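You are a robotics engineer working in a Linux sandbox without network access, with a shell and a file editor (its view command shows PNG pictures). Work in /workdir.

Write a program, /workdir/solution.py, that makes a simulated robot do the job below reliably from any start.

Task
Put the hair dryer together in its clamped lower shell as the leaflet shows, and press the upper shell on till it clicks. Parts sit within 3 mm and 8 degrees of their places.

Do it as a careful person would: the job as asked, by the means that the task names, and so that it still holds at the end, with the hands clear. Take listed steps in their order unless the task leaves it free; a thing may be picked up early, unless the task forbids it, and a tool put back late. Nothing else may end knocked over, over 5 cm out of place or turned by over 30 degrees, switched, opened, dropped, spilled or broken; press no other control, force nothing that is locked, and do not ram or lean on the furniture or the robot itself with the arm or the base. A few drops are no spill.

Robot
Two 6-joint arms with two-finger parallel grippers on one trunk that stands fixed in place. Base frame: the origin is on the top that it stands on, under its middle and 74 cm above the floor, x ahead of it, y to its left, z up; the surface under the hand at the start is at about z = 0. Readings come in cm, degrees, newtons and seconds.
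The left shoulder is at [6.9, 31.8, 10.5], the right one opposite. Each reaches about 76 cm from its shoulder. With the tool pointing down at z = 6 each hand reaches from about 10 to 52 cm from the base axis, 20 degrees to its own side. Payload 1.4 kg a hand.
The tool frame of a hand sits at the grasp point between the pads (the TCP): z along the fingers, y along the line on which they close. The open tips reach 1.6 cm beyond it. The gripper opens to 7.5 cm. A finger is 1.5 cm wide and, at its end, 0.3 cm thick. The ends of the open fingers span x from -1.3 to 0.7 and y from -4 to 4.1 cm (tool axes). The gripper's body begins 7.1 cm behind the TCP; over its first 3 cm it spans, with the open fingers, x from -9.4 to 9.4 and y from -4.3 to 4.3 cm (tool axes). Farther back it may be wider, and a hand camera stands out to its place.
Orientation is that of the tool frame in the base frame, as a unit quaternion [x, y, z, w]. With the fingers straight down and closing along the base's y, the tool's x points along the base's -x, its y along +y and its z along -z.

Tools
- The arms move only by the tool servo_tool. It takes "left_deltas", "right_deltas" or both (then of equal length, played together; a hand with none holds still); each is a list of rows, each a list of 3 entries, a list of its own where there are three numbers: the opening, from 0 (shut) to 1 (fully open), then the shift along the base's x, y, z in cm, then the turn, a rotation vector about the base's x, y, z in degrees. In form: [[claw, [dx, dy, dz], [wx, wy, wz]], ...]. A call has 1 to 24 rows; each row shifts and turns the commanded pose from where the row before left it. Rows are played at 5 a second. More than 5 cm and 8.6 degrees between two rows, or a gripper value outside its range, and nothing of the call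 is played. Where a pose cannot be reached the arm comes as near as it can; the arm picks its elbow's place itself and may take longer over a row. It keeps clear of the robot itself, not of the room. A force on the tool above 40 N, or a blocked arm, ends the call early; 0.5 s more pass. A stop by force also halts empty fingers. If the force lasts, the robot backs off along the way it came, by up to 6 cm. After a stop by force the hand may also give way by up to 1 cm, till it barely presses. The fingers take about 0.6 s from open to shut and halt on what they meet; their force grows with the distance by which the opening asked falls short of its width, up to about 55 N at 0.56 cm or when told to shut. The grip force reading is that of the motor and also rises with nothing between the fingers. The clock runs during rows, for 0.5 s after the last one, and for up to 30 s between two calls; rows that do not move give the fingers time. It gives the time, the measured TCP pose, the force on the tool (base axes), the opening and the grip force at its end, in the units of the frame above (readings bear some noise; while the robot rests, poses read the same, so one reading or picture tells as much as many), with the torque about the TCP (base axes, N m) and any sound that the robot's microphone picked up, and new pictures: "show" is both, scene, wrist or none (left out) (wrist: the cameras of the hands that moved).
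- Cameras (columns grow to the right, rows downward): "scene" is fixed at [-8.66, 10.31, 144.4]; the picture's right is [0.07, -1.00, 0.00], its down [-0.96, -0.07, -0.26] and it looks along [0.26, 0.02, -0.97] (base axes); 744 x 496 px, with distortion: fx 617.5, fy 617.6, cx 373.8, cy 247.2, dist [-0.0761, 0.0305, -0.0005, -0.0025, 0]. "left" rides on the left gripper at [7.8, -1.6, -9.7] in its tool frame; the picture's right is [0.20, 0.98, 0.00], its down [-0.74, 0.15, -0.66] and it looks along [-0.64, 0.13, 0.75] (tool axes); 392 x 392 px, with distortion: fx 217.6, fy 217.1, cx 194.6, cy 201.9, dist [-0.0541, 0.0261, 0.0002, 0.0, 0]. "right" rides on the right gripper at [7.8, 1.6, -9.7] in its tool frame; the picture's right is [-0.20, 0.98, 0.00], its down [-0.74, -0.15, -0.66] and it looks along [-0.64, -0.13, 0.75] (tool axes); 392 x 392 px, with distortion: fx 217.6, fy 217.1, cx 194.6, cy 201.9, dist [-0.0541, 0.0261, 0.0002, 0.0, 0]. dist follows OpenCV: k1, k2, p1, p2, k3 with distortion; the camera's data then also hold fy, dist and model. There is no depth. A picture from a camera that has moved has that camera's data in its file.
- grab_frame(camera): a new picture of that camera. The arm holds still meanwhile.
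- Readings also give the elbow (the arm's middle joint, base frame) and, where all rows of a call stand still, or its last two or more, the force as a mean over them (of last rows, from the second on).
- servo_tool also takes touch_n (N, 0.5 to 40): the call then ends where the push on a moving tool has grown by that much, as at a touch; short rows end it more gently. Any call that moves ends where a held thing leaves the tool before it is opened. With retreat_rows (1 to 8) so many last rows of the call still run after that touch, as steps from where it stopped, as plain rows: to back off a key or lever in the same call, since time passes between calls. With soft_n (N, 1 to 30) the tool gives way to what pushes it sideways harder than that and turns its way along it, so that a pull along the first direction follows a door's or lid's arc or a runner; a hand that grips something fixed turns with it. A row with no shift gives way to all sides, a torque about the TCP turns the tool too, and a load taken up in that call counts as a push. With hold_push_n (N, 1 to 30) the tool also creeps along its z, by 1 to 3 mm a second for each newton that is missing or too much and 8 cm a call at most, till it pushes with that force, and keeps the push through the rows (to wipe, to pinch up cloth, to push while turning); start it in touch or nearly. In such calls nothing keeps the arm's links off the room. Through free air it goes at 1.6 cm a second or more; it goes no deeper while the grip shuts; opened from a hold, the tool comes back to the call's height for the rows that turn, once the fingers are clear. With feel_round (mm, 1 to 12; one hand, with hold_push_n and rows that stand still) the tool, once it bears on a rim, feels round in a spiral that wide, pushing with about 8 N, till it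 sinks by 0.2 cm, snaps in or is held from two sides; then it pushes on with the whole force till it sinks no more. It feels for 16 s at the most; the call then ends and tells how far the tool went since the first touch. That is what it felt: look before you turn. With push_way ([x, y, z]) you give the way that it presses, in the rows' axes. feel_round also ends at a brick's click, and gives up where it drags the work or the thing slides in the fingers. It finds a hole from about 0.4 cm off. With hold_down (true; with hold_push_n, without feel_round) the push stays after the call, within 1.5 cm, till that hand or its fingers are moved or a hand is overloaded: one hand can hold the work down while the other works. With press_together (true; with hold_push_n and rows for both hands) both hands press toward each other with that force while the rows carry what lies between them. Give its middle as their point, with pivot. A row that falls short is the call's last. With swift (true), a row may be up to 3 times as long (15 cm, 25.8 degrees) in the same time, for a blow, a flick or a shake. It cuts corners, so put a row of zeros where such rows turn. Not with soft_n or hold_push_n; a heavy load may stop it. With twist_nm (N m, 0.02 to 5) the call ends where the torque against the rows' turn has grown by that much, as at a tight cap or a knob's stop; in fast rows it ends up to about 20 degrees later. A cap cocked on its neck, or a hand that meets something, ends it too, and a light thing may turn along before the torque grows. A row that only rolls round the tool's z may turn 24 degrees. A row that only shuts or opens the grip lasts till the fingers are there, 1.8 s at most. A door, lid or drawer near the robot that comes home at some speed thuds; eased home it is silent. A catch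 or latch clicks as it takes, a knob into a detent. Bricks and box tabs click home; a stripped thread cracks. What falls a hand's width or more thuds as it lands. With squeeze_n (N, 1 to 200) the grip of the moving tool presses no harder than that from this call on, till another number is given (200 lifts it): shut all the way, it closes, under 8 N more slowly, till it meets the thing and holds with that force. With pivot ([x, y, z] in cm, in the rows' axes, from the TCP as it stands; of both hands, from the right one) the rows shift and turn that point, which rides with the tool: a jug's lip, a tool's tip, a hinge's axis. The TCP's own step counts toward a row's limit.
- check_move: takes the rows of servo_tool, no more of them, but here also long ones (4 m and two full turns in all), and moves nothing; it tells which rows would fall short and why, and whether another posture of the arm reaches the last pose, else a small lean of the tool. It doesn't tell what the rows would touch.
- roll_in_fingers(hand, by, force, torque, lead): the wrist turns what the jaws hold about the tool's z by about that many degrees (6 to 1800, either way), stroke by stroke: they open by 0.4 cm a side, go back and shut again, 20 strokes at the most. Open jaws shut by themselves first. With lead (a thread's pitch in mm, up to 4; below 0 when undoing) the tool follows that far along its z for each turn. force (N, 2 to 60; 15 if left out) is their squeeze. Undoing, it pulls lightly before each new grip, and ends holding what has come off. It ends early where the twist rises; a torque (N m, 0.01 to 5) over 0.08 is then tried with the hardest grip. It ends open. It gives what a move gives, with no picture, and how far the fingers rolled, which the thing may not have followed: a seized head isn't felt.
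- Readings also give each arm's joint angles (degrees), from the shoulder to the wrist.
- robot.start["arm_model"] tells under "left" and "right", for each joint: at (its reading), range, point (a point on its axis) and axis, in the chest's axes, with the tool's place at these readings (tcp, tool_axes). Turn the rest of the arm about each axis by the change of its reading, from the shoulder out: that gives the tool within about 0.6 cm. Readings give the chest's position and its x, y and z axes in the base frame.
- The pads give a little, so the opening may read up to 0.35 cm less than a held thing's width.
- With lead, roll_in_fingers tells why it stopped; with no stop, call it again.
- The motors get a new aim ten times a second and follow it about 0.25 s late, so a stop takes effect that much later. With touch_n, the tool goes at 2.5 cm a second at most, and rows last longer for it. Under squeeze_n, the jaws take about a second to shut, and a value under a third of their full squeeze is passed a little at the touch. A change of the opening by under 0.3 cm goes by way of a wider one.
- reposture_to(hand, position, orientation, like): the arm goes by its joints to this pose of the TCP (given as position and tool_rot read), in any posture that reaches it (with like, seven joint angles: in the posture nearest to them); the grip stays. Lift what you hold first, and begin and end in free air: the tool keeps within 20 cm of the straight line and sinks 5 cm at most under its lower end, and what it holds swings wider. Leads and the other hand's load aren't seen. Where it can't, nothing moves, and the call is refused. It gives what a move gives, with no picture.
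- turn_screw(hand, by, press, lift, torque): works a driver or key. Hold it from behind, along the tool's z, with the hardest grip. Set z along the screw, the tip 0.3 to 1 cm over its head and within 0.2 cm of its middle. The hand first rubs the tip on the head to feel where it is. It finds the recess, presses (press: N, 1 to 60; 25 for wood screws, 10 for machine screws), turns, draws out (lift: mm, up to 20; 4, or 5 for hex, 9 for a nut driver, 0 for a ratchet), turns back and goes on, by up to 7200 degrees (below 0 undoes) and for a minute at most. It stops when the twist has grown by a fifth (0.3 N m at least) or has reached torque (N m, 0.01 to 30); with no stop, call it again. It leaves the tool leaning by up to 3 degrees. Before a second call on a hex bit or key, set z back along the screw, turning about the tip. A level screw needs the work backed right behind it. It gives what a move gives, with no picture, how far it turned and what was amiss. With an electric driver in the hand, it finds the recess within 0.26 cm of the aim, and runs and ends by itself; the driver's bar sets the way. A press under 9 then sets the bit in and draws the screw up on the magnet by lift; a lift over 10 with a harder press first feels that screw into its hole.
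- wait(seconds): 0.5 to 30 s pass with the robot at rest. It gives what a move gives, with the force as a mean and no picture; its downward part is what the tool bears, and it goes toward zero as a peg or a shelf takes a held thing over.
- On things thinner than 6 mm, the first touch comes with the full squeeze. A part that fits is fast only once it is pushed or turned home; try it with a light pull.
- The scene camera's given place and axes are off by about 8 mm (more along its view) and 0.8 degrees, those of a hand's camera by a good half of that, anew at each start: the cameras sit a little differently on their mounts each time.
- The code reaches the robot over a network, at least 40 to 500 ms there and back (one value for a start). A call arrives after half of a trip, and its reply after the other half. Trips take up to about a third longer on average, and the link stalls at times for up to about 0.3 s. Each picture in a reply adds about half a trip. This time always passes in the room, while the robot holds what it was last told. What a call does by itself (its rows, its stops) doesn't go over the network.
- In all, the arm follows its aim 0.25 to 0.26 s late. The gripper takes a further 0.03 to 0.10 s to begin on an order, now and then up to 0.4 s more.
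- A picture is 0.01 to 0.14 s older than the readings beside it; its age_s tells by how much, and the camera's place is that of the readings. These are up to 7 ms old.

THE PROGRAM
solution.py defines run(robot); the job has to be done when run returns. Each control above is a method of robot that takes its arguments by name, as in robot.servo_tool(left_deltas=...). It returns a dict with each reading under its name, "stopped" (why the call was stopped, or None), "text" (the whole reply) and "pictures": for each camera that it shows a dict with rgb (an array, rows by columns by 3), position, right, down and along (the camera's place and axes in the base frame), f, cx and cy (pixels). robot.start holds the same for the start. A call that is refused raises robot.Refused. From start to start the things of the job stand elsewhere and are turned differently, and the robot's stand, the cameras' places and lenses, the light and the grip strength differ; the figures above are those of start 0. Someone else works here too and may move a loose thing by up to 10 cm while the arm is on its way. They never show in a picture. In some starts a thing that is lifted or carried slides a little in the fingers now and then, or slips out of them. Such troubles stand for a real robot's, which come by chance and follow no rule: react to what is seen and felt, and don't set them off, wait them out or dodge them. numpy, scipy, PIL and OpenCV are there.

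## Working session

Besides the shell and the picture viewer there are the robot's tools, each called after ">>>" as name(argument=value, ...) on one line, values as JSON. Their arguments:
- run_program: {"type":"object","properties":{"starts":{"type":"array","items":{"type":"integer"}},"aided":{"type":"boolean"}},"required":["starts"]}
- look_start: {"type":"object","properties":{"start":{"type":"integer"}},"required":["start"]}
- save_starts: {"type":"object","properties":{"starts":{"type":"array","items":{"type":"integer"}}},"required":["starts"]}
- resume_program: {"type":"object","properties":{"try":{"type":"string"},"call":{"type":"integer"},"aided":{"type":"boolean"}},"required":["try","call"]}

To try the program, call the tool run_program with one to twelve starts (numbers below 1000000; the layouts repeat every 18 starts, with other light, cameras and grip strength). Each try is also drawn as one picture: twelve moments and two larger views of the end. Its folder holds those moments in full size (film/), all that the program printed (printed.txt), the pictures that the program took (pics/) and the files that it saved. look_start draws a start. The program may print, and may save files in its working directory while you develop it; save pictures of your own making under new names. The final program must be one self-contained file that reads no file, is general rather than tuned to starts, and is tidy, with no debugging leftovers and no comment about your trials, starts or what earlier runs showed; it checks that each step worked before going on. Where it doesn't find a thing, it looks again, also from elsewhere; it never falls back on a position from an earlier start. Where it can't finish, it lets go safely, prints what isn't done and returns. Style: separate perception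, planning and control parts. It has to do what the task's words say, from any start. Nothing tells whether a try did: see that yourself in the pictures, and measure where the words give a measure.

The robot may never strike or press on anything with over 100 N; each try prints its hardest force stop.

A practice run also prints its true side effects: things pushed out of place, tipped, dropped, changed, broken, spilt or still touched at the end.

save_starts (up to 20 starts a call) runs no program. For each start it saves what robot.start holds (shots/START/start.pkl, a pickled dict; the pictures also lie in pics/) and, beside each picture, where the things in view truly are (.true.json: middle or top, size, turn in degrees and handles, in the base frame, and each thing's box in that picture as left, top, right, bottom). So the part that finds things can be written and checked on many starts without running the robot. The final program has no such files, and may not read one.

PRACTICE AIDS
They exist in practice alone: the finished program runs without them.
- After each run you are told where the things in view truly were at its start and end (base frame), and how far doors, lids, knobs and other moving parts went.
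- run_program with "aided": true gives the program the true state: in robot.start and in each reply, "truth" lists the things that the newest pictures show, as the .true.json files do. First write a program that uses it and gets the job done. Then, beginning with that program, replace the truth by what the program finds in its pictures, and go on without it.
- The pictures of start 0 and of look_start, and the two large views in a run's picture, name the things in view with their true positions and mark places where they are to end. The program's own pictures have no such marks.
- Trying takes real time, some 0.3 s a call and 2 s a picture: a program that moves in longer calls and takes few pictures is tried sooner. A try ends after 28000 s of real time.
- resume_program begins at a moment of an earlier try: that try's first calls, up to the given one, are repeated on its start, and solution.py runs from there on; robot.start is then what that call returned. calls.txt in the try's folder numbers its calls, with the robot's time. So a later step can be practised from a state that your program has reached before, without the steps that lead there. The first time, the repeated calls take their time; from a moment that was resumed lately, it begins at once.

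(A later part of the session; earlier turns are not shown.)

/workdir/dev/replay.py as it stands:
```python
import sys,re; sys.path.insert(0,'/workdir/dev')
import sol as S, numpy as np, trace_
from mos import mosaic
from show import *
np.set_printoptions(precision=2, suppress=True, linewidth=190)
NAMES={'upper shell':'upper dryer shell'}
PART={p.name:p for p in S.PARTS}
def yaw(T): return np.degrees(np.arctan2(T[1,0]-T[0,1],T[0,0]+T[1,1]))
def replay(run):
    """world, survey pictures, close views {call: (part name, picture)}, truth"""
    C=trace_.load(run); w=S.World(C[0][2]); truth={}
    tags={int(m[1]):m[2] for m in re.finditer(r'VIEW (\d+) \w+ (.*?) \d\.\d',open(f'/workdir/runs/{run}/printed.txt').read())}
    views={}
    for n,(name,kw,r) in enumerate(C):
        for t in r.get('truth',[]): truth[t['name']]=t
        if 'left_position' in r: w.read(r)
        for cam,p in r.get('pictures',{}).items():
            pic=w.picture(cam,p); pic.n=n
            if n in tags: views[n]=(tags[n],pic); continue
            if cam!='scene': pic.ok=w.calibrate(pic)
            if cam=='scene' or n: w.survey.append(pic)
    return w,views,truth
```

```bash
cd /workdir && cat src/50_planning.py src/60_arm.py
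```

```text
# ======================================================================================================================
# Planning
# ======================================================================================================================

PARK = np.array([0., -30, 0, -35, 0, 0])
CRUISE = 9.        # no loose part is that tall
UNKNOWN = 27.5     # nor is the leaflet
HOVER = 3.5
ROOM = 2.5         # degrees that are kept from the joints' limits ...
EASE = 6.          # ... and where there is a free choice
TILTS = grid(range(-180, 180, 90), (0, 10, 20, 30, 40, 43, 47, 50, 60, 70, 80)).sum(1)


def other_hand(hand):
    return HANDS[hand == HANDS[0]]


def raised(T, height):
    """A tool pose drawn back by that much, as nearly upward as open fingers can leave a part."""
    closing = T[..., :3, 1]
    return shift(*np.moveaxis(height * unit([0, 0, 1] - closing * closing[..., 2:]), -1, 0)) @ T


def subdivided(hand, corners, step):
    """Postures along a broken line in joint space, `step` cm or 2.6 times as many degrees apart at the most."""
    path = [corners[0]]
    for a, b in zip(corners, corners[1:]):
        poses = tool_pose(hand, np.linspace(a, b, 9))
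        moves = difference(poses[:-1], poses[1:])
        size = max(8 * length(moves[:, :3]).max(), 8 * length(moves[:, 3:]).max() / 2.6, abs(b - a).max() / 3.5)
        path += list(np.linspace(a, b, int(np.ceil(size / step)) + 1)[1:])


class Space:
    """The room that one arm has, with what it holds."""
    MARGIN = .7    # kept by all but the fingers and their load

    def __init__(self, world, hand, opening=None, but=(), loaded=True, other=None):
        self.world, self.hand, self.blocks = world, hand, world.blocks(but)
        self.opening = world.opening[hand] if opening is None else opening
        self.other = world.balls(other_hand(hand)) if other is None else robot_balls(other_hand(hand), other, FULL_OPENING)
        self.floor = 0 if LEAFLET in world.known else UNKNOWN
        part = world.held(hand) if loaded else None
        self.load = [np.insert(apply(world.belief.local(part.name), thinned(part.mesh.points, 80)), 3, .05, 1)] if part else []

    def measure(self, q, opening=None, margin=MARGIN):
        """For each posture, the least gap to anything and the height of the hand's lowest point."""
        centres, radii = robot_balls(self.hand, q, self.opening if opening is None else opening, self.load)
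        radii = radii + margin * (np.arange(len(radii)) <= ARM_BALL_COUNT + len(PALM_BALLS))
        upper, wrist = len(LINK_BALLS[0]) + len(LINK_BALLS[1]), ARM_BALL_COUNT
        lowest = (centres[:, upper:, 2] - radii[upper:]).min(1)
        gaps = [lowest - self.floor, (self.world.wall_distance(centres[:, upper - 2:]) - radii[upper - 2:]).min(1) + 2]

        points, sizes = centres[:, upper - 3:], radii[upper - 3:]
        low, high = points.min((0, 1)) - 9, points.max((0, 1)) + 9
        for block in self.blocks:
            if length(block.T[:3, 3] - np.clip(block.T[:3, 3], low, high)) < length(block.half):
                gaps.append((block.distance(points) - sizes).min(1))
        gaps.append((length(centres[:, wrist:, None] - centres[:, None, :upper + 2])
                     - radii[wrist:, None] - radii[:upper + 2]).min((1, 2)) + margin)
        near = length(self.other[0] - np.clip(self.other[0], low, high)) < self.other[1]
        if near.any():
            gaps.append((length(points[:, :, None] - self.other[0][near]) - sizes[:, None] - self.other[1][near]).min((1, 2)) - 1)
        return np.min(gaps, 0), lowest

    def gaps(self, q, *options):
        return np.concatenate([self.measure(q[k:k + 64], *options)[0] for k in range(0, len(q), 64)])

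    def way_out(self, q):
        """Postures that take the hand straight up from q, leaning where that is needed to reach."""
        (gap,), (lowest,) = self.measure(q[None])
        T, heights = tool_pose(self.hand, q), np.arange(0, min(CRUISE + 1.5 - lowest, 12), .7)
        best, merit = q[None], -np.inf
        if len(heights) < 2 or self.floor:
            return best
        outward = -rz(q[0])[:3, 1]
        for lean, axis in [(0, outward)] + [(lean, axis) for lean in (12, 24, 36) for axis in (T[:3, 1], -T[:3, 1], outward)]:
            steps = np.c_[0 * heights, 0 * heights, heights, np.outer(lean * np.clip((heights - 1) / 8, 0, 1), axis)]
            path = joint_angles(self.hand, stepped(T, steps))
            path = path[:np.argmin(np.r_[joint_room(path) > min(ROOM, joint_room(q)) - .5, False])]
            gaps, lows = self.measure(path) if len(path) else ([], [])
            count = np.argmin(np.r_[np.greater(gaps, min(gap, .4) - .15), False])
            if count and min(lows[count - 1], CRUISE) + min(gaps[count - 1], 1.5) - lean / 30 > merit:
                best, merit = path[:count], min(lows[count - 1], CRUISE) + min(gaps[count - 1], 1.5) - lean / 30
            if merit > CRUISE:
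                break
        return best

    def shortfall(self, corners):
        """By how much a way fails to keep its distance. Near its ends it may be as close and as low as they are."""
        path = subdivided(self.hand, corners, 1.5)
        gaps, lows = self.measure(path)
        steps = np.arange(len(path))
        need_gap = np.minimum(1.5, np.minimum(gaps[0] + .1 * steps, gaps[-1] + .1 * steps[::-1]) - .3)
        need_low = np.minimum(CRUISE, np.minimum(lows[0] + .3 * steps, lows[-1] + .3 * steps[::-1]) - 1.5)
        return max((need_gap - gaps).max(), (need_low - lows).max() / 3)

    def path(self, start, goal):
        """Postures from start to goal, one for each row of a move, or None."""
        ends = tool_pose(self.hand, np.array([start, goal]))
        if length(ends[0, :3, 3] - ends[1, :3, 3]) < 10 and abs(goal - start).max() < 40 and self.shortfall([start, goal]) <= 0:
            return subdivided(self.hand, [start, goal], 1.5)
        out, back = self.way_out(start), self.way_out(goal)[::-1]
        a, b = out[-1], back[0]

        def drawn_in(q, share):
            return q + share * (PARK - q) * [0, 1, 1, 1, 1, 0]
        shares = sorted(grid(*[(0, .12, .3, .6, 1)] * 2).tolist(), key=sum)
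        ways = [[a, drawn_in(a, first), drawn_in(b, second), b] for first, second in shares]
        for _ in range(120):
            p, r = (drawn_in(q, self.world.rng.uniform()) + self.world.rng.normal(0, [15, 10, 10, 10, 10, 30]) for q in (a, b))
            ways += [[a, p, r, b]] * bool(joint_room(np.array([p, r])).min() > EASE)
        way, least = None, 1.4
        for other in ways:
            if least > 0 and (shortfall := self.shortfall(other)) < least:
                way, least = other, shortfall
        if way is None:
            return None
        return np.vstack([out[:-1:2], subdivided(self.hand, way, 2.4 if self.load else 3.), back[:0:-2][::-1]])


def camera_poses(world, hand, q):
    return tool_pose(hand, q) @ world.belief.local((hand, 'mount'))


def survey_views(world, hand, count):
    """Postures whose pictures add most to the top view."""
    q = world.rng.uniform([-95, -50, -40, -75, -50, -115], [95, 35, 60, 15, 50, 115], (2500, 6))
    q[:, 3] -= q[:, 1] + q[:, 2]
    q = q[(joint_room(q) > EASE) & (tool_pose(hand, q)[:, 2, 3] > 14)]
    cells = TopView.CELLS[::10, ::10].reshape(-1, 2)
    wanted = (world.wall_distance(cells) > -3 - 20 * (LEAFLET not in world.known)) & (cells[:, 0] > 0)
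    wanted &= length(cells - BASE[hand][:2]) < np.minimum(length(cells - BASE[other_hand(hand)][:2]) + 15, 75)
    seen = world.overview.layer(0)[1][::10, ::10].ravel()[wanted]
    cameras = camera_poses(world, hand, q)
    P = apply(inv(cameras), np.insert(cells[wanted], 2, 0, 1))
    x, y = np.moveaxis(P[..., :2] / np.maximum(P[..., 2:], .1), -1, 0)
    worth = ((abs(x) < .8) & (y > -.85) & (y < -.05)) * np.clip(215 * cameras[:, 2:3, 3] / np.square(P).sum(-1), 0, 6) ** 2
    space, views = Space(world, hand, other=PARK), []
    for _ in range(count):
        gains = np.log((seen + worth + 5) / (seen + 5)).sum(1)
        order = np.argsort(-gains)[:300]
        free = order[space.gaps(q[order]) > 2.5]
        if len(free):
            views.append(q[free[0]])
            seen = seen + worth[free[0]]
    return sorted(views, key=lambda view: view[0])


def close_view(world, hand, target, radius, but=(), avoid=()):
    """Cost and posture of a good look at a target, from another side than the places to avoid; or None."""
    count, rng = 3000, world.rng
    azimuth = np.degrees(np.arctan2(*(target - BASE[hand])[1::-1]))
    swing, pitch, side, roll, far = rng.uniform([-30, -70, -40, -115, 1], [30, 15, 40, 115, 2], (count, 5)).T
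    rays = unit(np.c_[rng.uniform([-.3, -.55], [.3, -.2], (count, 2)), np.ones(count)]) * ((18 + radius) * far)[:, None]
    T = rz(azimuth + swing) @ ry(pitch) @ rx(side) @ rz(roll) @ DOWN
    T[:, :3, 3] = target - (T[:, :3, :3] @ apply(world.belief.local((hand, 'mount')), rays)[..., None])[..., 0]
    q = joint_angles(hand, T)
    q, far = q[joint_room(q) > EASE], far[joint_room(q) > EASE]
    eyes = camera_poses(world, hand, q)[:, :3, 3]
    sight = unit(eyes - target)
    cost = 2 * far + 6 * (sight[:, 2] - .88) ** 2 + abs(q - world.belief.joints(hand)).sum(1) / 400 + abs(q[:, 5]) / 300
    for place in avoid:
        cost += 3 * np.exp(-np.square(sight - unit(place - target)).sum(1) / .3)
    order = np.argsort(cost)[:128]
    if not len(order):
        return None
    gaps, lows = Space(world, hand, other=PARK).measure(q[order])
    lines = target + np.linspace(.08, .9, 25)[:, None] * (eyes[order] - target)[:, None]
    hidden = np.min([block.distance(lines).min(1) for block in world.blocks(but)], 0) < .4
    cost = cost[order] + 4 * hidden + np.where((gaps > 2) & (lows > CRUISE - 1), 0, np.inf)
    return (cost.min(), q[order[cost.argmin()]]) if np.isfinite(cost.min()) else None


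@dataclass(eq=False)
class Grip:
    T: np.ndarray        # the tool's pose in the part's frame
    width: float
    cost: float
    taken: bool = False  # a grip that is already taken may come nearer to the limits


@dataclass(eq=False)
class Step:
    """Where a hand is to take hold of a part, or to let go of the one that it holds."""
    hand: str
    tool: np.ndarray
    width: float
    anchor: Thing        # what takes the part in there; none on the table


def hand_balls(hand, opening):
    return np.vstack([PALM_BALLS, CAMERA_BALL[hand], finger_balls(opening)])


def grips_of(hand, part):
    """All grips that touch a part with the pads alone."""
    grips = []
    for pinch in part.pinches:
        balls = hand_balls(hand, pinch.width + .3)
        for (rank, standoff), side, tilt in product(enumerate(pinch.standoffs), (0, 180), TILTS):
            T = pinch.T @ rz(side) @ ry(tilt) @ shift(-pinch.corner, 0, standoff + TIP) @ DOWN
            if min((block.distance(apply(T, balls[:, :3])) - balls[:, 3]).min() for block in part.blocks) > 0:
                grips.append(Grip(T, pinch.width, pinch.cost + .1 * rank))
    return grips


def table_places(world, part):
    """Poses in which a part can be put down clear of everything, and what each costs."""
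    taken = world.wall_distance(TopView.CELLS) < 4
    for block in world.blocks(but=[part]):
        taken |= block.distance(np.insert(TopView.CELLS, 2, min(block.T[2, 3], 5), -1)) < .3
    clear, bare = distance_transform_edt(~taken, TopView.CELL), world.overview.share('table')
    x, y, yaw = grid(np.arange(10, 68, 5), np.arange(-55, 66, 5), np.arange(0, 180 if part.reversible and not part.round else 360, 30)).T
    usual, present = part.rests[0], part.rest_near(world.pose(part))
    places = np.concatenate([shift(x, y) @ rz(yaw) @ shift(*-part.middle(rest)[:2]) @ rest
                             for rest in [usual, present][:1 + (abs(present - usual).max() > .5)]])
    outline = apply(places, thinned(part.mesh.points, 40))[..., :2]
    at = tuple(np.moveaxis(np.clip((outline - TopView.CELLS[0, 0]) / TopView.CELL, 0, np.subtract(taken.shape, 1)), -1, 0).astype(int))
    free = clear[at].min(1)
    cost = np.exp(-free / 3) + 1.5 * (1 - bare[at].mean(1))
    return places[free > 1.5], cost[free > 1.5]


def press_pose(world, point):
    """The hand that best presses on a point of the dryer, and its pose in the dryer's frame."""
    lean, side, yaw = grid(range(-30, 31, 10), range(-30, 31, 10), range(0, 360, 30)).T
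    poses = shift(*point) @ ry(lean) @ rx(side) @ rz(yaw) @ shift(z=TIP) @ DOWN
    options = []
    for hand in HANDS:
        q = joint_angles(hand, shift(z=np.array([[0], [HOVER]])) @ world.pose(LOWER_SHELL) @ poses)
        room = joint_room(q).min(0)
        cost = np.hypot(lean, side) / 20 + np.exp(-room / 8) + abs(q[0, :, 5]) / 200 + length(world.pose(LOWER_SHELL)[:3, 3] - BASE[hand]) / 50
        order = [k for k in np.argsort(cost) if room[k] > ROOM + 1][:40]
        if order:
            gaps = Space(world, hand, 0., [UPPER_SHELL, *PARTS], other=PARK).gaps(q[0, order])
            options += [(cost[k], hand, poses[k]) for k, gap in zip(order, gaps) if gap > .5]
    return min(options, key=lambda option: option[0])[1:] if options else None


class Router:
    """Finds the best chain of grips that takes a part to its seat. Between two grips the part is put down.
    A move is a hand with a grip; each has a cost at each place. Steps that have failed before are shunned."""
    PUT_DOWN, SHUNNED = 2., 1.5

    def __init__(self, world, part, failed=()):
        self.world, self.part, self.failed = world, part, failed
        twins, self.twin_costs = part.twins
        self.store = RACK if part in DISC_PARTS and RACK in world.known else None
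        spots, spot_costs = (world.pose(RACK) @ DISCS[part.name][0] @ twins, self.twin_costs) if self.store else table_places(world, part)
        self.places = np.concatenate([world.pose(LOWER_SHELL) @ part.seat @ twins, spots, world.pose(part) @ twins])
        self.place_costs = np.r_[self.twin_costs, spot_costs + self.PUT_DOWN, np.full(len(twins), np.inf)]
        self.seats, self.spots, self.origins = np.split(np.arange(len(self.places)), [len(twins), -len(twins)])
        self.spaces = {hand: Space(world, hand, but=[part], loaded=False, other=PARK) for hand in HANDS}
        self.moves = [(hand, grip) for hand in HANDS for grip in grips_of(hand, part)]
        self.fresh = len(self.moves)
        if holder := world.holder(part):
            self.moves += [(holder, Grip(twin @ inv(world.belief.local(part.name)), world.widths[holder], cost, True))
                           for twin, cost in zip(*part.twins)]
        self.costs = np.array([self.reach_costs(*move) for move in self.moves], np.float32)
        self.checked = np.zeros(self.costs.shape, bool)

    def postures(self, hand, grip, places):
        """Joint angles at the grip and above it."""
        T = self.places[places] @ grip.T
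        return joint_angles(hand, np.array([T, raised(T, HOVER)]))

    def reach_costs(self, hand, grip):
        belief, balls, T = self.world.belief, hand_balls(hand, grip.width), self.places @ grip.T
        lean, lowest = 180 - tilt_of(T), (T[:, 2, :3] @ balls[:, :3].T - balls[:, 3]).min(1) + T[:, 2, 3]
        places = np.flatnonzero((lean < 85) & (lowest > 0) & (length(T[:, :3, 3] - BASE[hand]) < 78))
        q = self.postures(hand, grip, places)
        room = np.minimum(joint_room(q), joint_room(q - belief.joints(hand) + belief.posture[hand].q)).min(0) + 2.5 * grip.taken
        cost = grip.cost + np.where(places < len(self.seats), 1.2, .6) * (lean[places] / 40) ** 2
        cost += np.exp(-np.maximum(room - ROOM, 0) / 4)
        for step in self.failed:
            if step.hand == hand and len(places):
                change = difference(step.tool, T[places])
                cost += self.SHUNNED * np.exp(-np.square(change / [3, 3, 3, 25, 25, 25]).sum(1))
        costs = np.full(len(T), np.inf)
        costs[places] = np.where(room > ROOM + 1, cost, np.inf)
        return costs

    def check(self, move, places):
        """Add the cost of tight room to a move at those places. Tells if there was news."""
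        places = places[~self.checked[move, places] & np.isfinite(self.costs[move, places])]
        if len(places):
            hand, grip = self.moves[move]
            q = self.postures(hand, grip, places).reshape(-1, 6)
            wide, narrow = (self.spaces[hand].gaps(q, *options).reshape(2, -1).min(0) + .2 * grip.taken
                            for options in ((min(grip.width + .5, FULL_OPENING),), (grip.width, .15)))
            wide = np.minimum(wide, narrow)
            cost = .5 * np.exp(-np.maximum(wide, 0) / .15) + 12 * np.maximum(-wide, 0)
            self.costs[move, places] += np.where(narrow > -.1, cost, np.inf)
            self.checked[move, places] = True
        return len(places) > 0

    def chain(self):
        """Total cost, and the (move, from, to) of each step of the cheapest chain as far as it has been checked."""
        onward, stages = np.full(len(self.places), np.inf), []
        for _ in range(4):
            onward[self.seats] = 0
            totals = self.costs + (self.place_costs + onward).astype(np.float32)
            targets, carried = totals.argmin(1), totals.min(1)
            picks = (self.costs + carried[:, None])[:self.fresh]
            stages.append((targets, picks.argmin(0)))
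            onward = picks.min(0)
        held = len(self.moves) > self.fresh
        starts = carried[self.fresh:] if held else onward[self.origins] + self.twin_costs
        steps, place = [], None if held else self.origins[starts.argmin()]
        for targets, picks in stages[::-1]:
            move = self.fresh + starts.argmin() if place is None else picks[place]
            steps.append((move, place, targets[move]))
            place = targets[move]
            if place in self.seats:
                break
        return starts.min(), steps

    def step(self, move, place):
        hand, grip = self.moves[move]
        return Step(hand, self.places[place] @ grip.T, grip.width, LOWER_SHELL if place in self.seats else self.store)

    def next_step(self):
        """The first step of the best chain, or None."""
        for _ in range(1500):
            cost, steps = self.chain()
            if not np.isfinite(cost):
                return None
            news = False
            for move, origin, target in steps:
                news |= self.check(move, np.unique([target, *([] if origin is None else [origin])]))
                if news:
                    self.check(move, np.argsort(self.costs[move] + self.place_costs)[:12])
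            if not news:
                move, origin, target = steps[0]
                return self.step(move, target if origin is None else origin)
        return None

    def way_down(self):
        """A step that puts the part that is held down anywhere, or None."""
        move = self.fresh + self.twin_costs.argmin()
        self.check(move, self.spots[np.argsort((self.costs[move] + self.place_costs)[self.spots])[:100]])
        costs = np.where(self.checked[move], self.costs[move] + self.place_costs, np.inf)[self.spots]
        return self.step(move, self.spots[costs.argmin()]) if np.isfinite(costs.min()) else None

# ======================================================================================================================
# Control: one arm
# ======================================================================================================================

class Setback(Exception):
    """A step did not work out. The job goes on from how things stand."""


def line(start, goal, step):
    """Poses along a straight line, without its start."""
    move = difference(start, goal)
    count = int(max(length(move[:3]) / step, length(move[3:]) / (3 * step))) + 1
    return list(stepped(start, np.outer(np.arange(1, count + 1) / count, move)))


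class Arm:
    """Moves a hand to true poses. The bias is what the command needs on top to overcome sag and friction."""
    BIAS_LIMIT = np.array([1., 1., 1.4, 3., 3., 3.])
    CLOSE = np.array([.01, .01, .03, .08, .08, .08])
    USUAL_LAG = np.array([.9, .9, 1.6, 2.6, 2.6, 2.6])
    TOUCH, FIRM = .7, 1.1    # a hand that lags so far behind its aim has met something, or pushes on it

    def __init__(self, robot, world, hand):
        self.robot, self.world, self.hand = robot, world, hand
        self.command, self.bias = read_pose(robot.start, hand), np.zeros(6)
        self.claw, self.reply, self.clicked = min(world.opening[hand] / FULL_OPENING, 1.), robot.start, False

    @property
    def tool(self):
        return self.world.belief.tool(self.hand)

    def command_at(self, q):
        """The command that takes the joints to q."""
        plain = tool_pose(self.hand, np.clip(self.world.belief.readings_at(self.hand, q), JOINT_LOW - 1, JOINT_HIGH + 1))
        biased = stepped(plain, self.bias)
        return biased if joint_room(joint_angles(self.hand, biased)) > -3 else plain

    def command_for(self, T):
        q = self.world.belief.joints_for(self.hand, T)
        if joint_room(q) < -4:
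            raise Setback(f'the {self.hand} hand cannot reach there')
        return self.command_at(q)

    def resync(self):
        """Take the measured pose for the commanded one, which is not known after a stop."""
        self.command, self.bias = read_pose(self.reply, self.hand), np.zeros(6)

    def send(self, commands, **options):
        """Play commanded poses. Steps that are too long for one row are split."""
        poses = [self.command]
        for command in commands:
            move = difference(poses[-1], command)
            poses += line(poses[-1], command, 2.5) if length(move[:3]) > 4.8 or length(move[3:]) > 8.4 else [command]
        for first in range(0, len(poses) - 1, 24):
            part = np.array(poses[first:first + 25])
            rows = [[self.claw, step[:3].tolist(), step[3:].tolist()] for step in difference(part[:-1], part[1:])]
            self.reply = self.robot.servo_tool(**{f'{self.hand}_deltas': rows}, show='none', **options)
            self.world.read(self.reply)
            self.clicked |= any(word in str(self.reply.get('heard')) for word in ('snap', 'click'))
            self.command = part[-1]
            if self.reply['stopped'] or 'out of reach' in self.reply['text']:
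                self.resync()
                raise Setback(self.reply['stopped'] or f'the {self.hand} hand fell short')

    def set_opening(self, opening, **options):
        self.claw = float(np.clip(opening / FULL_OPENING, 0, 1))
        self.send([self.command] * 2, **options)

    def look(self):
        return self.world.picture(self.hand, self.robot.grab_frame(camera=self.hand)['pictures'][self.hand])

    def travel(self, q, opening=None):
        """Go to a posture by a clear path. An empty hand takes on a new opening on the way."""
        widest = max(self.world.opening[self.hand], opening or 0)
        path = Space(self.world, self.hand, widest).path(self.world.belief.joints(self.hand), q)
        if path is None:
            raise Setback(f'no clear path for the {self.hand} hand')
        if opening is not None:
            self.claw = min(opening / FULL_OPENING, 1.)
        commands = []
        for posture in path[1:]:
            self.bias *= .8
            commands.append(self.command_at(posture))
        self.send(commands + commands[-1:])
        if (abs(difference(self.command, read_pose(self.reply, self.hand))) > self.USUAL_LAG).any():
            self.send([self.command] * 3)
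            if (abs(difference(self.command, read_pose(self.reply, self.hand))) > self.USUAL_LAG).any():
                self.resync()
                self.send([self.command_at(q)] * 2)

    def glide(self, goal, step=.7):
        """Go to a pose in a straight line."""
        self.send([self.command_for(T) for T in line(self.tool, goal, step)])

    def height_over(self, goal):
        return self.tool[2, 3] - goal[2, 3]

    def correct(self, goal, upward=True):
        """Add to the bias from what is missing to the goal."""
        error = difference(self.tool, goal)
        error -= np.clip(error, -self.CLOSE, self.CLOSE)
        error[2] = error[2] if upward else min(error[2], 0)
        self.bias = np.clip(self.bias + .6 * error, -self.BIAS_LIMIT, self.BIAS_LIMIT)

    def settle(self, goal, sideways, upward=.2, tries=6):
        """Go to a pose and work off the remaining error."""
        self.glide(goal)
        for _ in range(tries):
            error = difference(self.tool, goal)
            if length(error[:2]) < sideways and abs(error[2]) < upward and length(error[3:]) < 1:
                break
            self.correct(goal)
            self.send([self.command_for(goal)])

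    def line_up(self, goal, height, sideways):
        """Come down in short steps to that height over a pose. The joints do not turn back, so friction stays the same."""
        aim = shift(z=self.height_over(goal)) @ goal
        self.send([self.command_for(aim)])
        for _ in range(12):
            error, left = difference(self.tool, goal), self.height_over(goal)
            if left < height + .12 and length(error[:2]) < sideways and length(error[3:]) < .5:
                break
            self.correct(aim, upward=False)
            aim = shift(z=np.clip(height, left - .3, left)) @ goal
            self.send([self.command_for(aim)])

    def lower(self, goal, sideways=.3, lag=TOUCH):
        """Go down in short steps, each once the hand is on the line to a pose, till something holds it up."""
        aim, waited = self.height_over(goal), 0
        while aim > -2.5 and self.height_over(goal) - aim < lag:
            self.correct(shift(z=self.height_over(goal)) @ goal)
            astray = length(difference(self.tool, goal)[:2]) > sideways and self.height_over(goal) > .4
            waited = waited + 1 if astray and waited < 2 else 0
            aim -= 0 if waited else .3
            self.send([self.command_for(shift(z=aim) @ goal)])

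    def wriggle(self, goal, size):
        """Circle round the line to a pose under a light push."""
        centre = self.command_for(shift(z=self.height_over(goal) - .4) @ goal)
        angle = np.arange(23) * .9
        radius = size * np.minimum(np.minimum(angle / 4, 1), (angle[-1] - angle) / 9)
        steps = np.c_[np.cos(angle), np.sin(angle), 0 * angle, 0 * angle, 0 * angle, 3 * np.sin(.6 * angle)]
        self.send(list(stepped(centre, steps * radius[:, None])))

    def push(self, goal, depth):
        """Aim that far below the present height, on the line down to a pose."""
        self.send(line(self.command, self.command_for(shift(z=self.height_over(goal) - depth) @ goal), .2))
```

```bash
cd /workdir && cat src/70_job.py; cat dev/drivers.py; cat build.sh
```

```text
# ======================================================================================================================
# Control: the job
# ======================================================================================================================

class Assembly:
    TRIES = 24                                   # steps that one part may take
    PATIENCE = 4                                 # times that the same setback may come
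    SQUEEZE = 35.
    MOVED = [1.5, 1.5, .1, 1, 1, 12]             # what may have happened to a part on the table ...
    SLIPPED = [.3, .01, .4, .1, 8, .1]           # ... in the fingers ...
    NUDGED = [.4, .4, .4, 5, 5, 5]               # ... and in the dryer

    def __init__(self, robot):
        self.robot, self.world = robot, World(robot.start)
        self.arms = {hand: Arm(robot, self.world, hand) for hand in HANDS}
        self.fitted, self.oriented, self.trusted, self.failed = [], set(), None, []

    # ---- looking

    def park(self, hand):
        if abs(self.world.belief.joints(hand) - PARK).max() > 5:
            self.arms[hand].travel(PARK)

    def arm(self, hand):
        """An arm to work with, once the other is out of its way."""
        self.park(other_hand(hand))
        return self.arms[hand]

    def scene(self):
        return self.world.picture('scene', self.robot.grab_frame(camera='scene')['pictures']['scene'])

    def look(self, arm):
        """A picture from a hand, which also tells anew where the arm is against the fixture and the rack."""
        picture = arm.look()
        for thing in (LOWER_SHELL, RACK):
            if thing in self.world.known and self.world.best_pictures([picture], thing, self.world.pose(thing), .03):
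                self.world.track(picture, thing)
        return picture

    def prepare(self):
        """Find how the cameras sit on the hands, raise the arms and find the workplace."""
        world = self.world
        world.survey.append(world.picture('scene', self.robot.start['pictures']['scene']))
        world.map_room()
        for hand in HANDS:
            world.calibrate(world.picture(hand, self.robot.start['pictures'][hand]))
        for hand in HANDS:
            self.park(hand)
        world.survey.append(self.scene())
        world.study_survey()
        for _ in range(3):
            self.survey()
            if all(thing in world.known for thing in (LOWER_SHELL, RACK, LEAFLET)):
                break
        if LOWER_SHELL not in world.known:
            raise Setback('the lower shell was not found')
        self.take_stock(world.survey[::-1][:-1])

    def survey(self, count=3):
        """Look over the table with both hands."""
        world, pictures = self.world, []
        for hand in HANDS:
            for k, q in enumerate(survey_views(world, hand, count)):
                with suppress(Setback):
                    self.arm(hand).travel(q, (5., 2.6)[k % 2])
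                    pictures.append(self.arms[hand].look())
                    world.calibrate(pictures[-1])
                    for thing in (LOWER_SHELL, RACK, LEAFLET):
                        if thing in world.known and world.best_pictures(pictures[-1:], thing, world.pose(thing)):
                            world.track(pictures[-1], thing)
        world.survey += pictures
        world.study_survey()
        return pictures

    def take_stock(self, pictures):
        """Look for the parts whose places are not known, those that are plainest to see first."""
        for part in sorted(PARTS, key=lambda part: (part is not UPPER_SHELL, -part.clarity)):
            if part not in self.world.known and part not in self.fitted:
                self.world.recognise(part, pictures)

    def close_look(self, place, thing, earlier=()):
        """A picture of a place from near by, from another side than the earlier ones."""
        eyes = [picture.pose[:3, 3] for picture in earlier]
        views = [(*view, hand) for hand in HANDS if (view := close_view(self.world, hand, place, thing.mesh.radius, [thing], eyes))]
        if not views:
            raise Setback(f'no way to look at the {thing.name}')
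        _, q, hand = min(views, key=lambda view: view[0] + 2 * bool(earlier and view[2] != earlier[0].camera))
        self.arm(hand).travel(q, FULL_OPENING)
        return self.look(self.arms[hand])

    def inspect(self, part, place):
        """Find out how a part lies near that place, from two sides or more."""
        world = self.world
        hints = [world.pose(part)] if part in world.known else []
        earlier = hints if part in self.oriented else []
        pictures = [self.close_look(place, part)]
        for enough in (np.inf, World.SURE, World.GOOD + .05, World.GOOD + .05):
            quality = world.recognise(part, pictures, place, hints)
            if quality > enough and world.settle_direction(part, pictures, earlier):
                self.oriented.add(part)
                self.check_neighbours(part, pictures)
                return True
            if len(pictures) == 4 or len(pictures) > 1 and not quality:
                return False
            place = part.middle(world.pose(part)) if quality else place
            pictures.append(self.close_look(place, part, pictures))

    def check_neighbours(self, part, pictures):
        """Bring the loose parts around a part up to date, so that the hand keeps clear of them."""
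        world = self.world
        for other in PARTS:
            if other in world.known and other not in [part, *self.fitted, *DISC_PARTS]:
                T = world.pose(other)
                near = length(other.middle(T) - part.middle(world.pose(part))) < 10 + other.mesh.radius
                views = world.best_pictures(pictures, other, T)[:2] if near else []
                if views and not any([world.track(picture, other, self.MOVED) for picture in views]):
                    if not world.recognise(other, pictures, other.middle(T)):
                        world.put(other, T, self.MOVED)

    def find(self, part):
        """Make sure of a loose part: where it was seen last, then wherever new pictures suggest."""
        world = self.world
        if part in world.known and self.inspect(part, part.middle(world.pose(part))):
            return
        for thorough in (False, True):
            world.forget(part)
            pictures = self.survey() if thorough else []
            for hand in HANDS:
                self.park(hand)
            pictures.append(self.scene())
            seen = [part.middle(world.pose(part))] if world.recognise(part, pictures) else []
            for place in seen or world.candidates(part, part.rests, pictures)[:1 + 2 * thorough]:
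                if self.inspect(part, place):
                    return
        world.forget(part)
        raise Setback(f'the {part.name} was not found')

    # ---- handling

    def above(self, hand, T):
        q = self.world.belief.joints_for(hand, raised(T, HOVER))
        if joint_room(q) < -1:
            raise Setback(f'the {hand} hand cannot reach there')
        return q

    def pick(self, arm, part, planned, width):
        world, hand = self.world, arm.hand
        grip = inv(world.pose(part)) @ planned
        way = joint_angles(hand, raised(planned, np.c_[[0, 1, 2, HOVER]]))
        openings = np.minimum(width + np.array([2.2, 1.5, 1., .7, .5]), FULL_OPENING)
        space = Space(world, hand, but=[part])
        opening = next((opening for opening in openings if space.gaps(way, opening, 0).min() > .1), openings[-1])
        arm.travel(self.above(hand, planned), opening)
        for height, leeway in ((HOVER, self.MOVED), (1.6, None)):
            arm.settle(raised(world.pose(part) @ grip, height), .05 * height + .05)
            fit = world.track(self.look(arm), part, leeway)
            change = difference(planned, world.pose(part) @ grip)
            if leeway and not fit or length(change[:3]) > 2.5 or length(change[3:]) > 15:
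                raise Setback(f'the {part.name} is not where it was')
        goal = world.pose(part) @ grip
        if opening < width + 1.2 and abs(goal[2, 1]) < .1:
            arm.line_up(goal, .3, .06)
        if apply(goal, finger_balls(opening)[:, :3])[:, 2].min() < apply(world.pose(part), part.mesh.vertices)[:, 2].min() + .3:
            arm.lower(goal, .07)
            arm.glide(arm.tool)
        else:
            arm.settle(goal, .08, .12)
        arm.set_opening(0, squeeze_n=self.SQUEEZE)
        felt, world.widths[hand] = part.as_felt(grip, width, world.opening[hand])
        if not self.holds(arm):
            self.let_go(arm, opening)
            raise Setback(f'the fingers did not close on the {part.name}')
        off = untwist(inv(arm.tool) @ world.pose(part) @ grip) * [1, 0, 1, 0, 1, 0]
        world.put(part, twist(off) @ inv(felt), [.1, .03, .1, .5, 2, .5], hand)
        arm.glide(shift(z=HOVER) @ arm.tool, .5)
        self.check_hold(arm, part)

    def holds(self, arm):
        return -.36 < self.world.opening[arm.hand] - self.world.widths[arm.hand] < .3 and self.world.opening[arm.hand] > .1

    def check_hold(self, arm, part):
        """See that a part is still in the fingers, and how."""
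        if not self.holds(arm):
            raise Setback(f'the {part.name} slipped out')
        self.world.track(self.look(arm), part, self.SLIPPED)

    def let_go(self, arm, opening):
        """Stop pressing, open the fingers as far as there is room, and draw them up."""
        arm.glide(arm.tool)
        part = self.world.held(arm.hand)
        if part:
            self.world.belief.hand_over(part.name, None)
        arm.set_opening(opening)
        reached = self.world.opening[arm.hand]
        if reached < min(opening, FULL_OPENING) - .12:
            arm.set_opening(reached - .05)
        arm.glide(raised(arm.tool, HOVER), .5)

    def put_down(self, arm, part, place):
        world = self.world
        place = shift(z=world.support(part.middle(place)[:2], 1.)[0]) @ place

        def goal():
            return place @ inv(world.belief.local(part.name))
        arm.travel(self.above(arm.hand, goal()))
        self.check_hold(arm, part)
        arm.settle(shift(z=1.6) @ goal(), .3, .4)
        arm.line_up(goal(), .9, .3)
        arm.lower(goal())
        world.touch_down(part, place[2, 3])
        self.let_go(arm, world.widths[arm.hand] + 1.2)
        world.belief.loosen(part.name, [.2, .2, .05, 1, 1, 3])
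        self.trusted = part if world.track(self.look(arm), part, self.MOVED) else None

    def work_in(self, arm, goal):
        """Lower a part into its seat, wriggling where it catches. Tells whether it has gone all the way."""
        for size in (0, .45, .65, .85):
            if size:
                arm.wriggle(goal, size)
            arm.lower(goal, .07, arm.FIRM if size else arm.TOUCH)
            if arm.height_over(goal) < .2:
                break
        return arm.height_over(goal) < .3 and length(difference(arm.tool, goal)[:2]) < .35

    def insert(self, arm, part, anchor, seat):
        """Set a part into the lower shell or the rack."""
        world, entry = self.world, part.entry + .3 * (anchor is RACK)

        def goal():
            return world.pose(anchor) @ seat @ inv(world.belief.local(part.name))
        arm.travel(self.above(arm.hand, goal()))
        self.check_hold(arm, part)
        for attempt in range(3):
            arm.settle(shift(z=entry + 1.3) @ goal(), .2, .3)
            arm.line_up(goal(), entry + .8, .15)
            self.check_hold(arm, part)
            arm.line_up(goal(), entry + .25, .05)
            if self.work_in(arm, goal()):
                break
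            arm.glide(shift(z=entry + 2) @ goal())
            world.belief.loosen(part.name, np.multiply(self.SLIPPED, .25))
        else:
            raise Setback(f'the {part.name} did not go in')
        self.let_go(arm, world.widths[arm.hand] + .5)
        world.belief.loosen(part.name, [.08, .08, .1, 1, 1, 1])
        fit = world.track(self.look(arm), part)
        self.trusted = part if fit and fit.quality > World.SURE and (anchor is RACK or self.in_place(part)) else None

    def press(self, point):
        """Press on a point of the upper shell with shut fingers, harder and harder till it clicks."""
        world = self.world
        hand, T = press_pose(world, point) or (None, None)
        if hand is None:
            raise Setback('no hand can press there')
        arm = self.arm(hand)
        arm.travel(self.above(hand, world.pose(LOWER_SHELL) @ T), 0.)
        self.look(arm)
        goal = world.pose(LOWER_SHELL) @ T
        arm.settle(shift(z=1.6) @ goal, .2, .3)
        arm.line_up(goal, .9, .15)
        arm.lower(goal)
        for depth in (1.4, 2.2, 3., 3.6):
            arm.push(goal, depth)
            if arm.clicked or arm.reply[f'{hand}_force'][2] > 25:
                break
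        arm.glide(shift(z=HOVER) @ goal)
        world.track(self.look(arm), UPPER_SHELL, self.NUDGED)

    def in_place(self, part):
        distance, angle = part.misfit(self.world.in_dryer(part))
        return distance < .28 and angle < 7

    # ---- the job

    def advance(self, part):
        """Tell whether a part is in its place. If it is not, take it one step nearer."""
        world = self.world
        if not world.holder(part):
            if self.trusted is not part:
                self.find(part)
            if self.in_place(part):
                return True
        self.trusted = None
        step = Router(world, part, self.failed).next_step()
        if step is None:
            raise Setback(f'no grip takes the {part.name} to its place')
        self.failed.append(step)
        self.carry_out(step, part)
        self.failed = self.failed[:-1] if world.holder(part) else []
        return False

    def carry_out(self, step, part):
        world, arm = self.world, self.arm(step.hand)
        if not world.holder(part):
            self.pick(arm, part, step.tool, step.width)
        elif step.anchor:
            self.insert(arm, part, step.anchor, inv(world.pose(step.anchor)) @ step.tool @ world.belief.local(part.name))
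        else:
            self.put_down(arm, part, step.tool @ world.belief.local(part.name))

    def recover(self):
        """After a setback, see what the hands still hold, and take them out of the work."""
        world = self.world
        for arm in self.arms.values():
            with suppress(Setback):
                stopped = arm.reply.get('stopped')
                arm.send([arm.command] * 4)
                if stopped:
                    arm.resync()
            part = world.held(arm.hand)
            if part and not self.holds(arm):
                T = world.pose(part)
                self.oriented.discard(part)
                world.put(part, shift(z=min(0, part.seat[2, 3] - T[2, 3])) @ T, self.MOVED)

    def fit(self, part):
        """Bring a part to its place."""
        self.trusted = part if part in DISC_PARTS and part in self.world.known else None
        self.failed, setbacks = [], []
        for _ in range(self.TRIES):
            try:
                if self.advance(part):
                    self.fitted.append(part)
                    return
            except Setback as setback:
                print(f'{part.name}: {setback}')
                self.recover()
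                setbacks.append(str(setback))
                if setbacks.count(setbacks[-1]) == self.PATIENCE:
                    break
        raise Setback(f'the {part.name} could not be fitted')

    def check_inside(self):
        """Look at all that has been fitted. Gives the parts that are not in their places."""
        world, doubted = self.world, list(self.fitted)
        for part in doubted:
            world.belief.loosen(part.name, [.05, .05, .05, 1, 1, 1])
        pictures = []
        while doubted and len(pictures) < 6:
            pictures.append(self.close_look(doubted[0].middle(world.pose(doubted[0])), doubted[0], pictures[-1:]))
            shown = [part for part in doubted if world.best_pictures(pictures[-1:], part, world.pose(part))]
            good = [part for part in shown if (fit := world.track(pictures[-1], part)) and fit.quality > .8 and self.in_place(part)]
            doubted = [part for part in doubted[1:] + doubted[:1] if part not in good]
        return [part for part in PARTS if part in doubted]

    def close(self):
        """Set the upper shell on and press it till it clicks."""
        for arm in self.arms.values():
            arm.clicked = False
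        self.fit(UPPER_SHELL)
        for point in PRESS_POINTS:
            try:
                self.press(point)
            except Setback as setback:
                print(f'pressing: {setback}')
                self.recover()
            if any(arm.clicked for arm in self.arms.values()):
                return
        raise Setback('the upper shell did not click')

    def withdraw(self):
        """Put down what is still held and take the hands clear."""
        for arm in self.arms.values():
            part = self.world.held(arm.hand)
            if part:
                with suppress(Setback):
                    if step := Router(self.world, part).way_down():
                        self.carry_out(step, part)
            with suppress(Setback):
                self.park(arm.hand)

    def run(self):
        try:
            self.prepare()
            for part in PARTS[:-1]:
                self.fit(part)
            for part in self.check_inside():
                self.fitted.remove(part)
                self.fit(part)
            self.close()
            print('The hair dryer is assembled and its upper shell has clicked home.')
        except Setback as setback:
            missing = ', '.join(part.name for part in PARTS if part not in self.fitted) or 'none'
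            print(f'Not done: {setback}. Parts that are not in their places: {missing}.')
        self.withdraw()


def run(robot):
    Assembly(robot).run()
import numpy as np, pickle, time, functools
NAMES={'upper shell':'upper dryer shell'}
def instrument(S, tap):
    f=open('log.txt','w'); tr=open('tracks.pkl','wb'); st={'goal':None}
    def log(*a): print('[%d]'%tap.n,*a,file=f,flush=True)
    def wrap(cls,name):
        def deco(fn):
            old=getattr(cls,name); setattr(cls,name,lambda self,*a,**k: fn(old,self,*a,**k))
        return deco
    def yaw(T): return np.degrees(np.arctan2(T[1,0]-T[0,1],T[0,0]+T[1,1]))
    def vs(w,th):
        t=tap.truth.get(NAMES.get(th.name,th.name))
        if th not in w.known or th not in S.PARTS: return ''
        T=w.pose(th); s='at %s y%.0f'%(th.middle(T),yaw(T))
        if t: s+=' err %s y%.0f (t%s)'%(th.middle(T)-t['centre'],(yaw(T)-t['yaw']-90+90)%180-90,t['tilt'])
        if w.holder(th): s+=' loc %s'%(S.untwist(w.belief.local(th.name)@S.inv(st.get('L',np.eye(4))))*[1,1,1,57.3,57.3,57.3])
        return s
    @wrap(S.World,'picture')
    def _(old,w,cam,data): p=old(w,cam,data); p.n=tap.n; return p
    @wrap(S.World,'track')
    def _(old,w,p,th,*a,**k):
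        with w.at(p): T0=w.relation(p,th)(w.belief.x)
        fit=old(w,p,th,*a,**k)
        with w.at(p): T1=w.relation(p,th)(w.belief.x)
        pickle.dump((p.n,p.camera,th.name,T0,T1,fit and fit.quality),tr); tr.flush()
        d=S.difference(p.pose@T0,p.pose@T1)
        log('  track',p.n,th.name,'q%.2f c%.2f e%.2f n%d d%s'%(fit.quality,fit.colours,fit.edges,fit.size,d) if fit else 'FAIL',vs(w,th)); return fit
    @wrap(S.World,'recognise')
    def _(old,w,th,pics,*a):
        t=time.process_time(); q=old(w,th,pics,*a); log('recognise',th.name,[p.n for p in pics],'q%.2f'%q,vs(w,th),'%.0fs'%(time.process_time()-t))
        for p in pics[-3:] if a else []:
            if q:
                with w.at(p): T1=w.relation(p,th)(w.belief.x)
                pickle.dump((p.n,p.camera,th.name,T1,T1,q),tr)
        return q
    @wrap(S.Router,'next_step')
    def _(old,r):
        t0=time.process_time(); out=old(r); cost,steps=r.chain()
        log('ROUTE',r.part.name,'NONE' if out is None else ' > '.join('%s lean%.0f w%.1f to %s'%(r.moves[m][0],180-S.tilt_of(r.places[t]@r.moves[m][1].T),r.moves[m][1].width,r.places[t][:2,3].round()) for m,o,t in steps)+' %.1f (%.0fs)'%(cost,time.process_time()-t0)); return out
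    @wrap(S.Arm,'send')
    def _(old,arm,*a,**k):
        try: return old(arm,*a,**k)
        finally:
            if st['goal'] is not None: log('     ',st['what'],S.difference(st['goal'],arm.tool),'F',np.round(arm.reply[arm.hand+'_force'],1),'o',arm.reply[arm.hand+'_opening'])
    for name in ('settle','line_up','push','lower','wriggle'):
        @wrap(S.Arm,name)
        def _(old,arm,goal,*a,name=name,**k):
            st['goal'],st['what']=goal,name
            try: return old(arm,goal,*a,**k)
            finally: st['goal']=None
    @wrap(S.Arm,'set_opening')
    def _(old,arm,o,**k): old(arm,o,**k); log('opening',arm.hand,'%.2f ->'%o,arm.reply[arm.hand+'_opening'],'grip',arm.reply[arm.hand+'_grasp_force'])
    for name in ('pick','put_down','insert','find','press','recover','survey','check_inside'):
        if hasattr(S.Assembly,name):
            @wrap(S.Assembly,name)
            def _(old,job,*a,name=name,**k):
                if name=='pick': st['L']=S.inv(a[2])@job.world.pose(a[1])
                log(name.upper(),*[getattr(x,'name',getattr(x,'hand','')) for x in a],'t',tap.last.get('t'))
                try: return old(job,*a,**k)
                except S.Setback as e: log('SETBACK',e); raise
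    @wrap(S.Assembly,'in_place')
    def _(old,job,part):
        ok=old(job,part); T=job.world.in_dryer(part)
        if S.length(T[:3,3]-part.seat[:3,3])<3: log('IN PLACE?',part.name,ok,T[:3,3]-part.seat[:3,3],np.round(part.misfit(T),2),'truth',tap.truth.get(NAMES.get(part.name,part.name)))
        return ok
    return log
def job(S, tap, arg):
    log=instrument(S,tap); job=S.Assembly(tap)
    if arg is None: return job.run()
    job.prepare()
    for k in arg:
        try: job.fit(S.PARTS[k]) if k<10 else job.close()
        except S.Setback as e:
            print('GAVE UP',e)
            if any(job.world.held(h) for h in S.HANDS): break
    print('fitted',[p.name[:6] for p in job.fitted])
    job.withdraw()
def dither(S, tap, arg):
    job=S.Assembly(tap); w=job.world; rng=np.random.default_rng(1); hand='left'; arm=job.arms[hand]
    w.survey.append(w.picture('scene', tap.start['pictures']['scene'])); w.map_room()
    for h in S.HANDS: job.park(h)
    A=np.array([.45,.8,.6,.7,.45,.5])
    def wave(amp,n,rep): return np.repeat([amp*(1-k/n)*(-1)**k for k in range(n)],rep)
    modes={'plain':None,'1.3/6/1':wave(1.3,6,1),'2/8/1':wave(2,8,1),'1.2/6/2':wave(1.2,6,2)}
    res={m:[] for m in modes}
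    w.survey.append(job.scene()); w.study_survey(); base=S.shift(38,22,13.5)@S.ry(-12)@S.DOWN
    arm.travel(S.joint_angles(hand,base))
    for trial in range(9):
        for m,wv in modes.items():
            goal=S.stepped(base,rng.uniform(-1,1,6)*[2,3,1,2,2,4]); arm.bias*=.5
            arm.glide(S.shift(z=1.5)@goal); arm.glide(goal); E=[S.difference(goal,arm.tool)]
            for k in range(4):
                if wv is None: arm.correct(goal); arm.send([arm.command_for(goal)])
                else:
                    if k: arm.correct(goal)
                    else: arm.bias*=1
                    c=arm.command_for(goal); q=S.joint_angles(hand,c)
                    arm.send(list(S.tool_pose(hand,q+np.outer(wv,A*[1,1,-1,1,1,1])))+[c])
                E.append(S.difference(goal,arm.tool))
            res[m].append(E)
    for m,E in res.items():
        E=np.array(E); print(m); 
        for k in range(5): print('   ',k,'rms',np.sqrt((E[:,k]**2).mean(0)).round(3).tolist())
#!/bin/bash
# ./build.sh [driver]: concatenates src into dev/sol.py; solution.py is the plain program, or a dev wrapper around it
cd /workdir && cat src/*.py > dev/sol.py
if [ -z "$1" ]; then cp dev/sol.py solution.py; else
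 n=sol_$(date +%H%M%S); mkdir -p dev/v; cp dev/sol.py dev/v/$n.py
 printf "import sys; sys.path[:0] = ['/workdir/dev', '/workdir/dev/v']\nimport $n as S, trace_\ndef run(robot): trace_.drive(S, robot, '$1', ${2:-None})\n" > solution.py
fi
```

```bash
cd /workdir && ls runs | tail -12; cat dev/lg.py; cat dev/state.py; cat tmp/d2.py; cat dev/trace_.py
```

```text
016_start33
016_start35
017_start14
017_start16
017_start19
017_start26
017_start27
017_start29
017_start30
017_start32
017_start33
017_start43
# lg.py RUN FIRST LAST [regex to keep] : compact view of a run's log
import sys,re
run,a,b=sys.argv[1],int(sys.argv[2]),int(sys.argv[3]); keep=sys.argv[4] if len(sys.argv)>4 else '.'
for l in open(f'/workdir/runs/{run}/log.txt'):
    m=re.match(r'\[(\d+)\]',l)
    if m and a<=int(m[1])<=b and re.search(keep,l):
        l=re.sub(r"'size': \[.*?\], |'name': '.*?', |, 'box'.*",'',l); l=re.sub(r'\s+',' ',l).replace('[ ','[').replace(' ]',']'); l=re.sub(r'(?<![\d])0\.(\d)',r'.\1',l); print(l[:200])
# rebuilds a World at some calls of a run, from its tracks
import sys,pickle; sys.path.insert(0,'/workdir/dev')
from replay import *
TH={t.name:t for t in S.PARTS+[S.RACK,S.LEAFLET,S.LOWER_SHELL]}
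def tracks(run):
    out=[]
    with open(f'/workdir/runs/{run}/tracks.pkl','rb') as f:
        while True:
            try: out.append(pickle.load(f))
            except EOFError: return out
def state(run,ns,fitted):
    C=trace_.load(run); w=S.World(C[0][2]); truth={}; pics={}; done=False
    for n,(name,kw,r) in enumerate(C[:max(ns)+1]):
        for t in r.get('truth',[]): truth[t['name']]=t
        if 'left_position' in r: w.read(r)
        if n>21 and not done: w.study_survey(); done=True
        for cam,p in r.get('pictures',{}).items():
            if not done:
                pic=w.picture(cam,p); pic.n=n
                if cam!='scene': w.calibrate(pic)
                if cam=='scene' or n: w.survey.append(pic)
                if n==0 and cam=='scene': w.map_room()
            elif n in ns or n%3==0:
                pic=w.picture(cam,p); pic.n=n
                for th in (S.LOWER_SHELL,S.RACK):
                    if th in w.known and w.best_pictures([pic],th,w.pose(th),.03): w.track(pic,th)
                if n in ns: pics[n]=pic
    for p in fitted: w.tie(p,S.LOWER_SHELL,p.seat,[.05,.05,.05,1,1,1])
    return w,[pics[n] for n in ns],truth
import sys,time,os; sys.path.insert(0,'/workdir/dev')
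from state import *
cases=[('016_start16',(609,611),5,5),('016_start32',(452,454),6,6),('016_start29',(416,521),7,7),('016_start33',(453,598),6,6)]
ims=[]
for run,ns,k,nf in cases:
    fn=f'tmp/st_{run}_{ns[0]}.pkl'
    w,pics,truth=state(run,ns,S.PARTS[:nf]); part=S.PARTS[k]; seat=w.pose(S.LOWER_SHELL)@part.seat
    print(run,truth[part.name]['centre'],truth[part.name]['tilt'],'seat',part.middle(seat),'strays',[w.strays(part,p) for p in pics])
    for use in (pics[:1],pics,pics):
        t=time.time(); q=w.recognise(part,use,part.middle(seat),[seat])
        print('   q%.2f'%q,q and (part.middle(w.pose(part)),S.tilt_of(w.pose(part)).round()),'%.0fs'%(time.time()-t),flush=True)
    if q:
      for p in pics:
        with w.at(p):
            T=S.inv(p.pose)@w.pose(part); P=part.middle(T); r=p.lens.focal[0]*3.5/P[2]
            ims.append(cv2.resize(overlay(S,p,[(part.mesh,T)],5,crop=(p.lens.project(P),r)),(350,350),interpolation=cv2.INTER_AREA))
mosaic(ims,'/workdir/tmp/a.png',cols=4)
"""dev wrapper: logs calls, pictures and world snapshots; drivers"""
import pickle, time, copy, os, traceback, numpy as np, sys
np.set_printoptions(precision=2, suppress=True, linewidth=190)
class Tap:
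    def __init__(s, robot):
        s._r, s.start, s.Refused, s.n, s.f, s.truth, s.last = robot, robot.start, robot.Refused, 0, open('calls.pkl', 'wb'), {}, robot.start
        s.note('start', {}, robot.start)
    def note(s, name, kw, r):
        for t in r.get('truth', []): s.truth[t['name']] = t
        pickle.dump((name, kw, r), s.f); s.f.flush(); s.last = r
    def __getattr__(s, name):
        def call(**kw):
            r = getattr(s._r, name)(**kw); s.n += 1; s.note(name, kw, r)
            if r.get('stopped'): print('   [%d] STOPPED' % s.n, r['stopped'])
            for l in r.get('text','').splitlines():
                if any(x in l for x in ('sound','heard','click','thud','crack','microphone')): print('   [%d]' % s.n, l)
            return r
        return call
def drive(S, robot, name, arg):
    import importlib, drivers
    tap = Tap(robot); t = time.process_time()
    try: getattr(drivers, name)(S, tap, arg)
    except Exception: traceback.print_exc(file=sys.stdout)
    import resource
    print('calls', tap.n, 'cpu %.0f s' % (time.process_time() - t), 'robot time', tap.last.get('t'), 'MB', resource.getrusage(0).ru_maxrss // 1024)
def load(run):
    out = []
    with open(f'/workdir/runs/{run}/calls.pkl', 'rb') as f:
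        while True:
            try: out.append(pickle.load(f))
            except EOFError: return out
```

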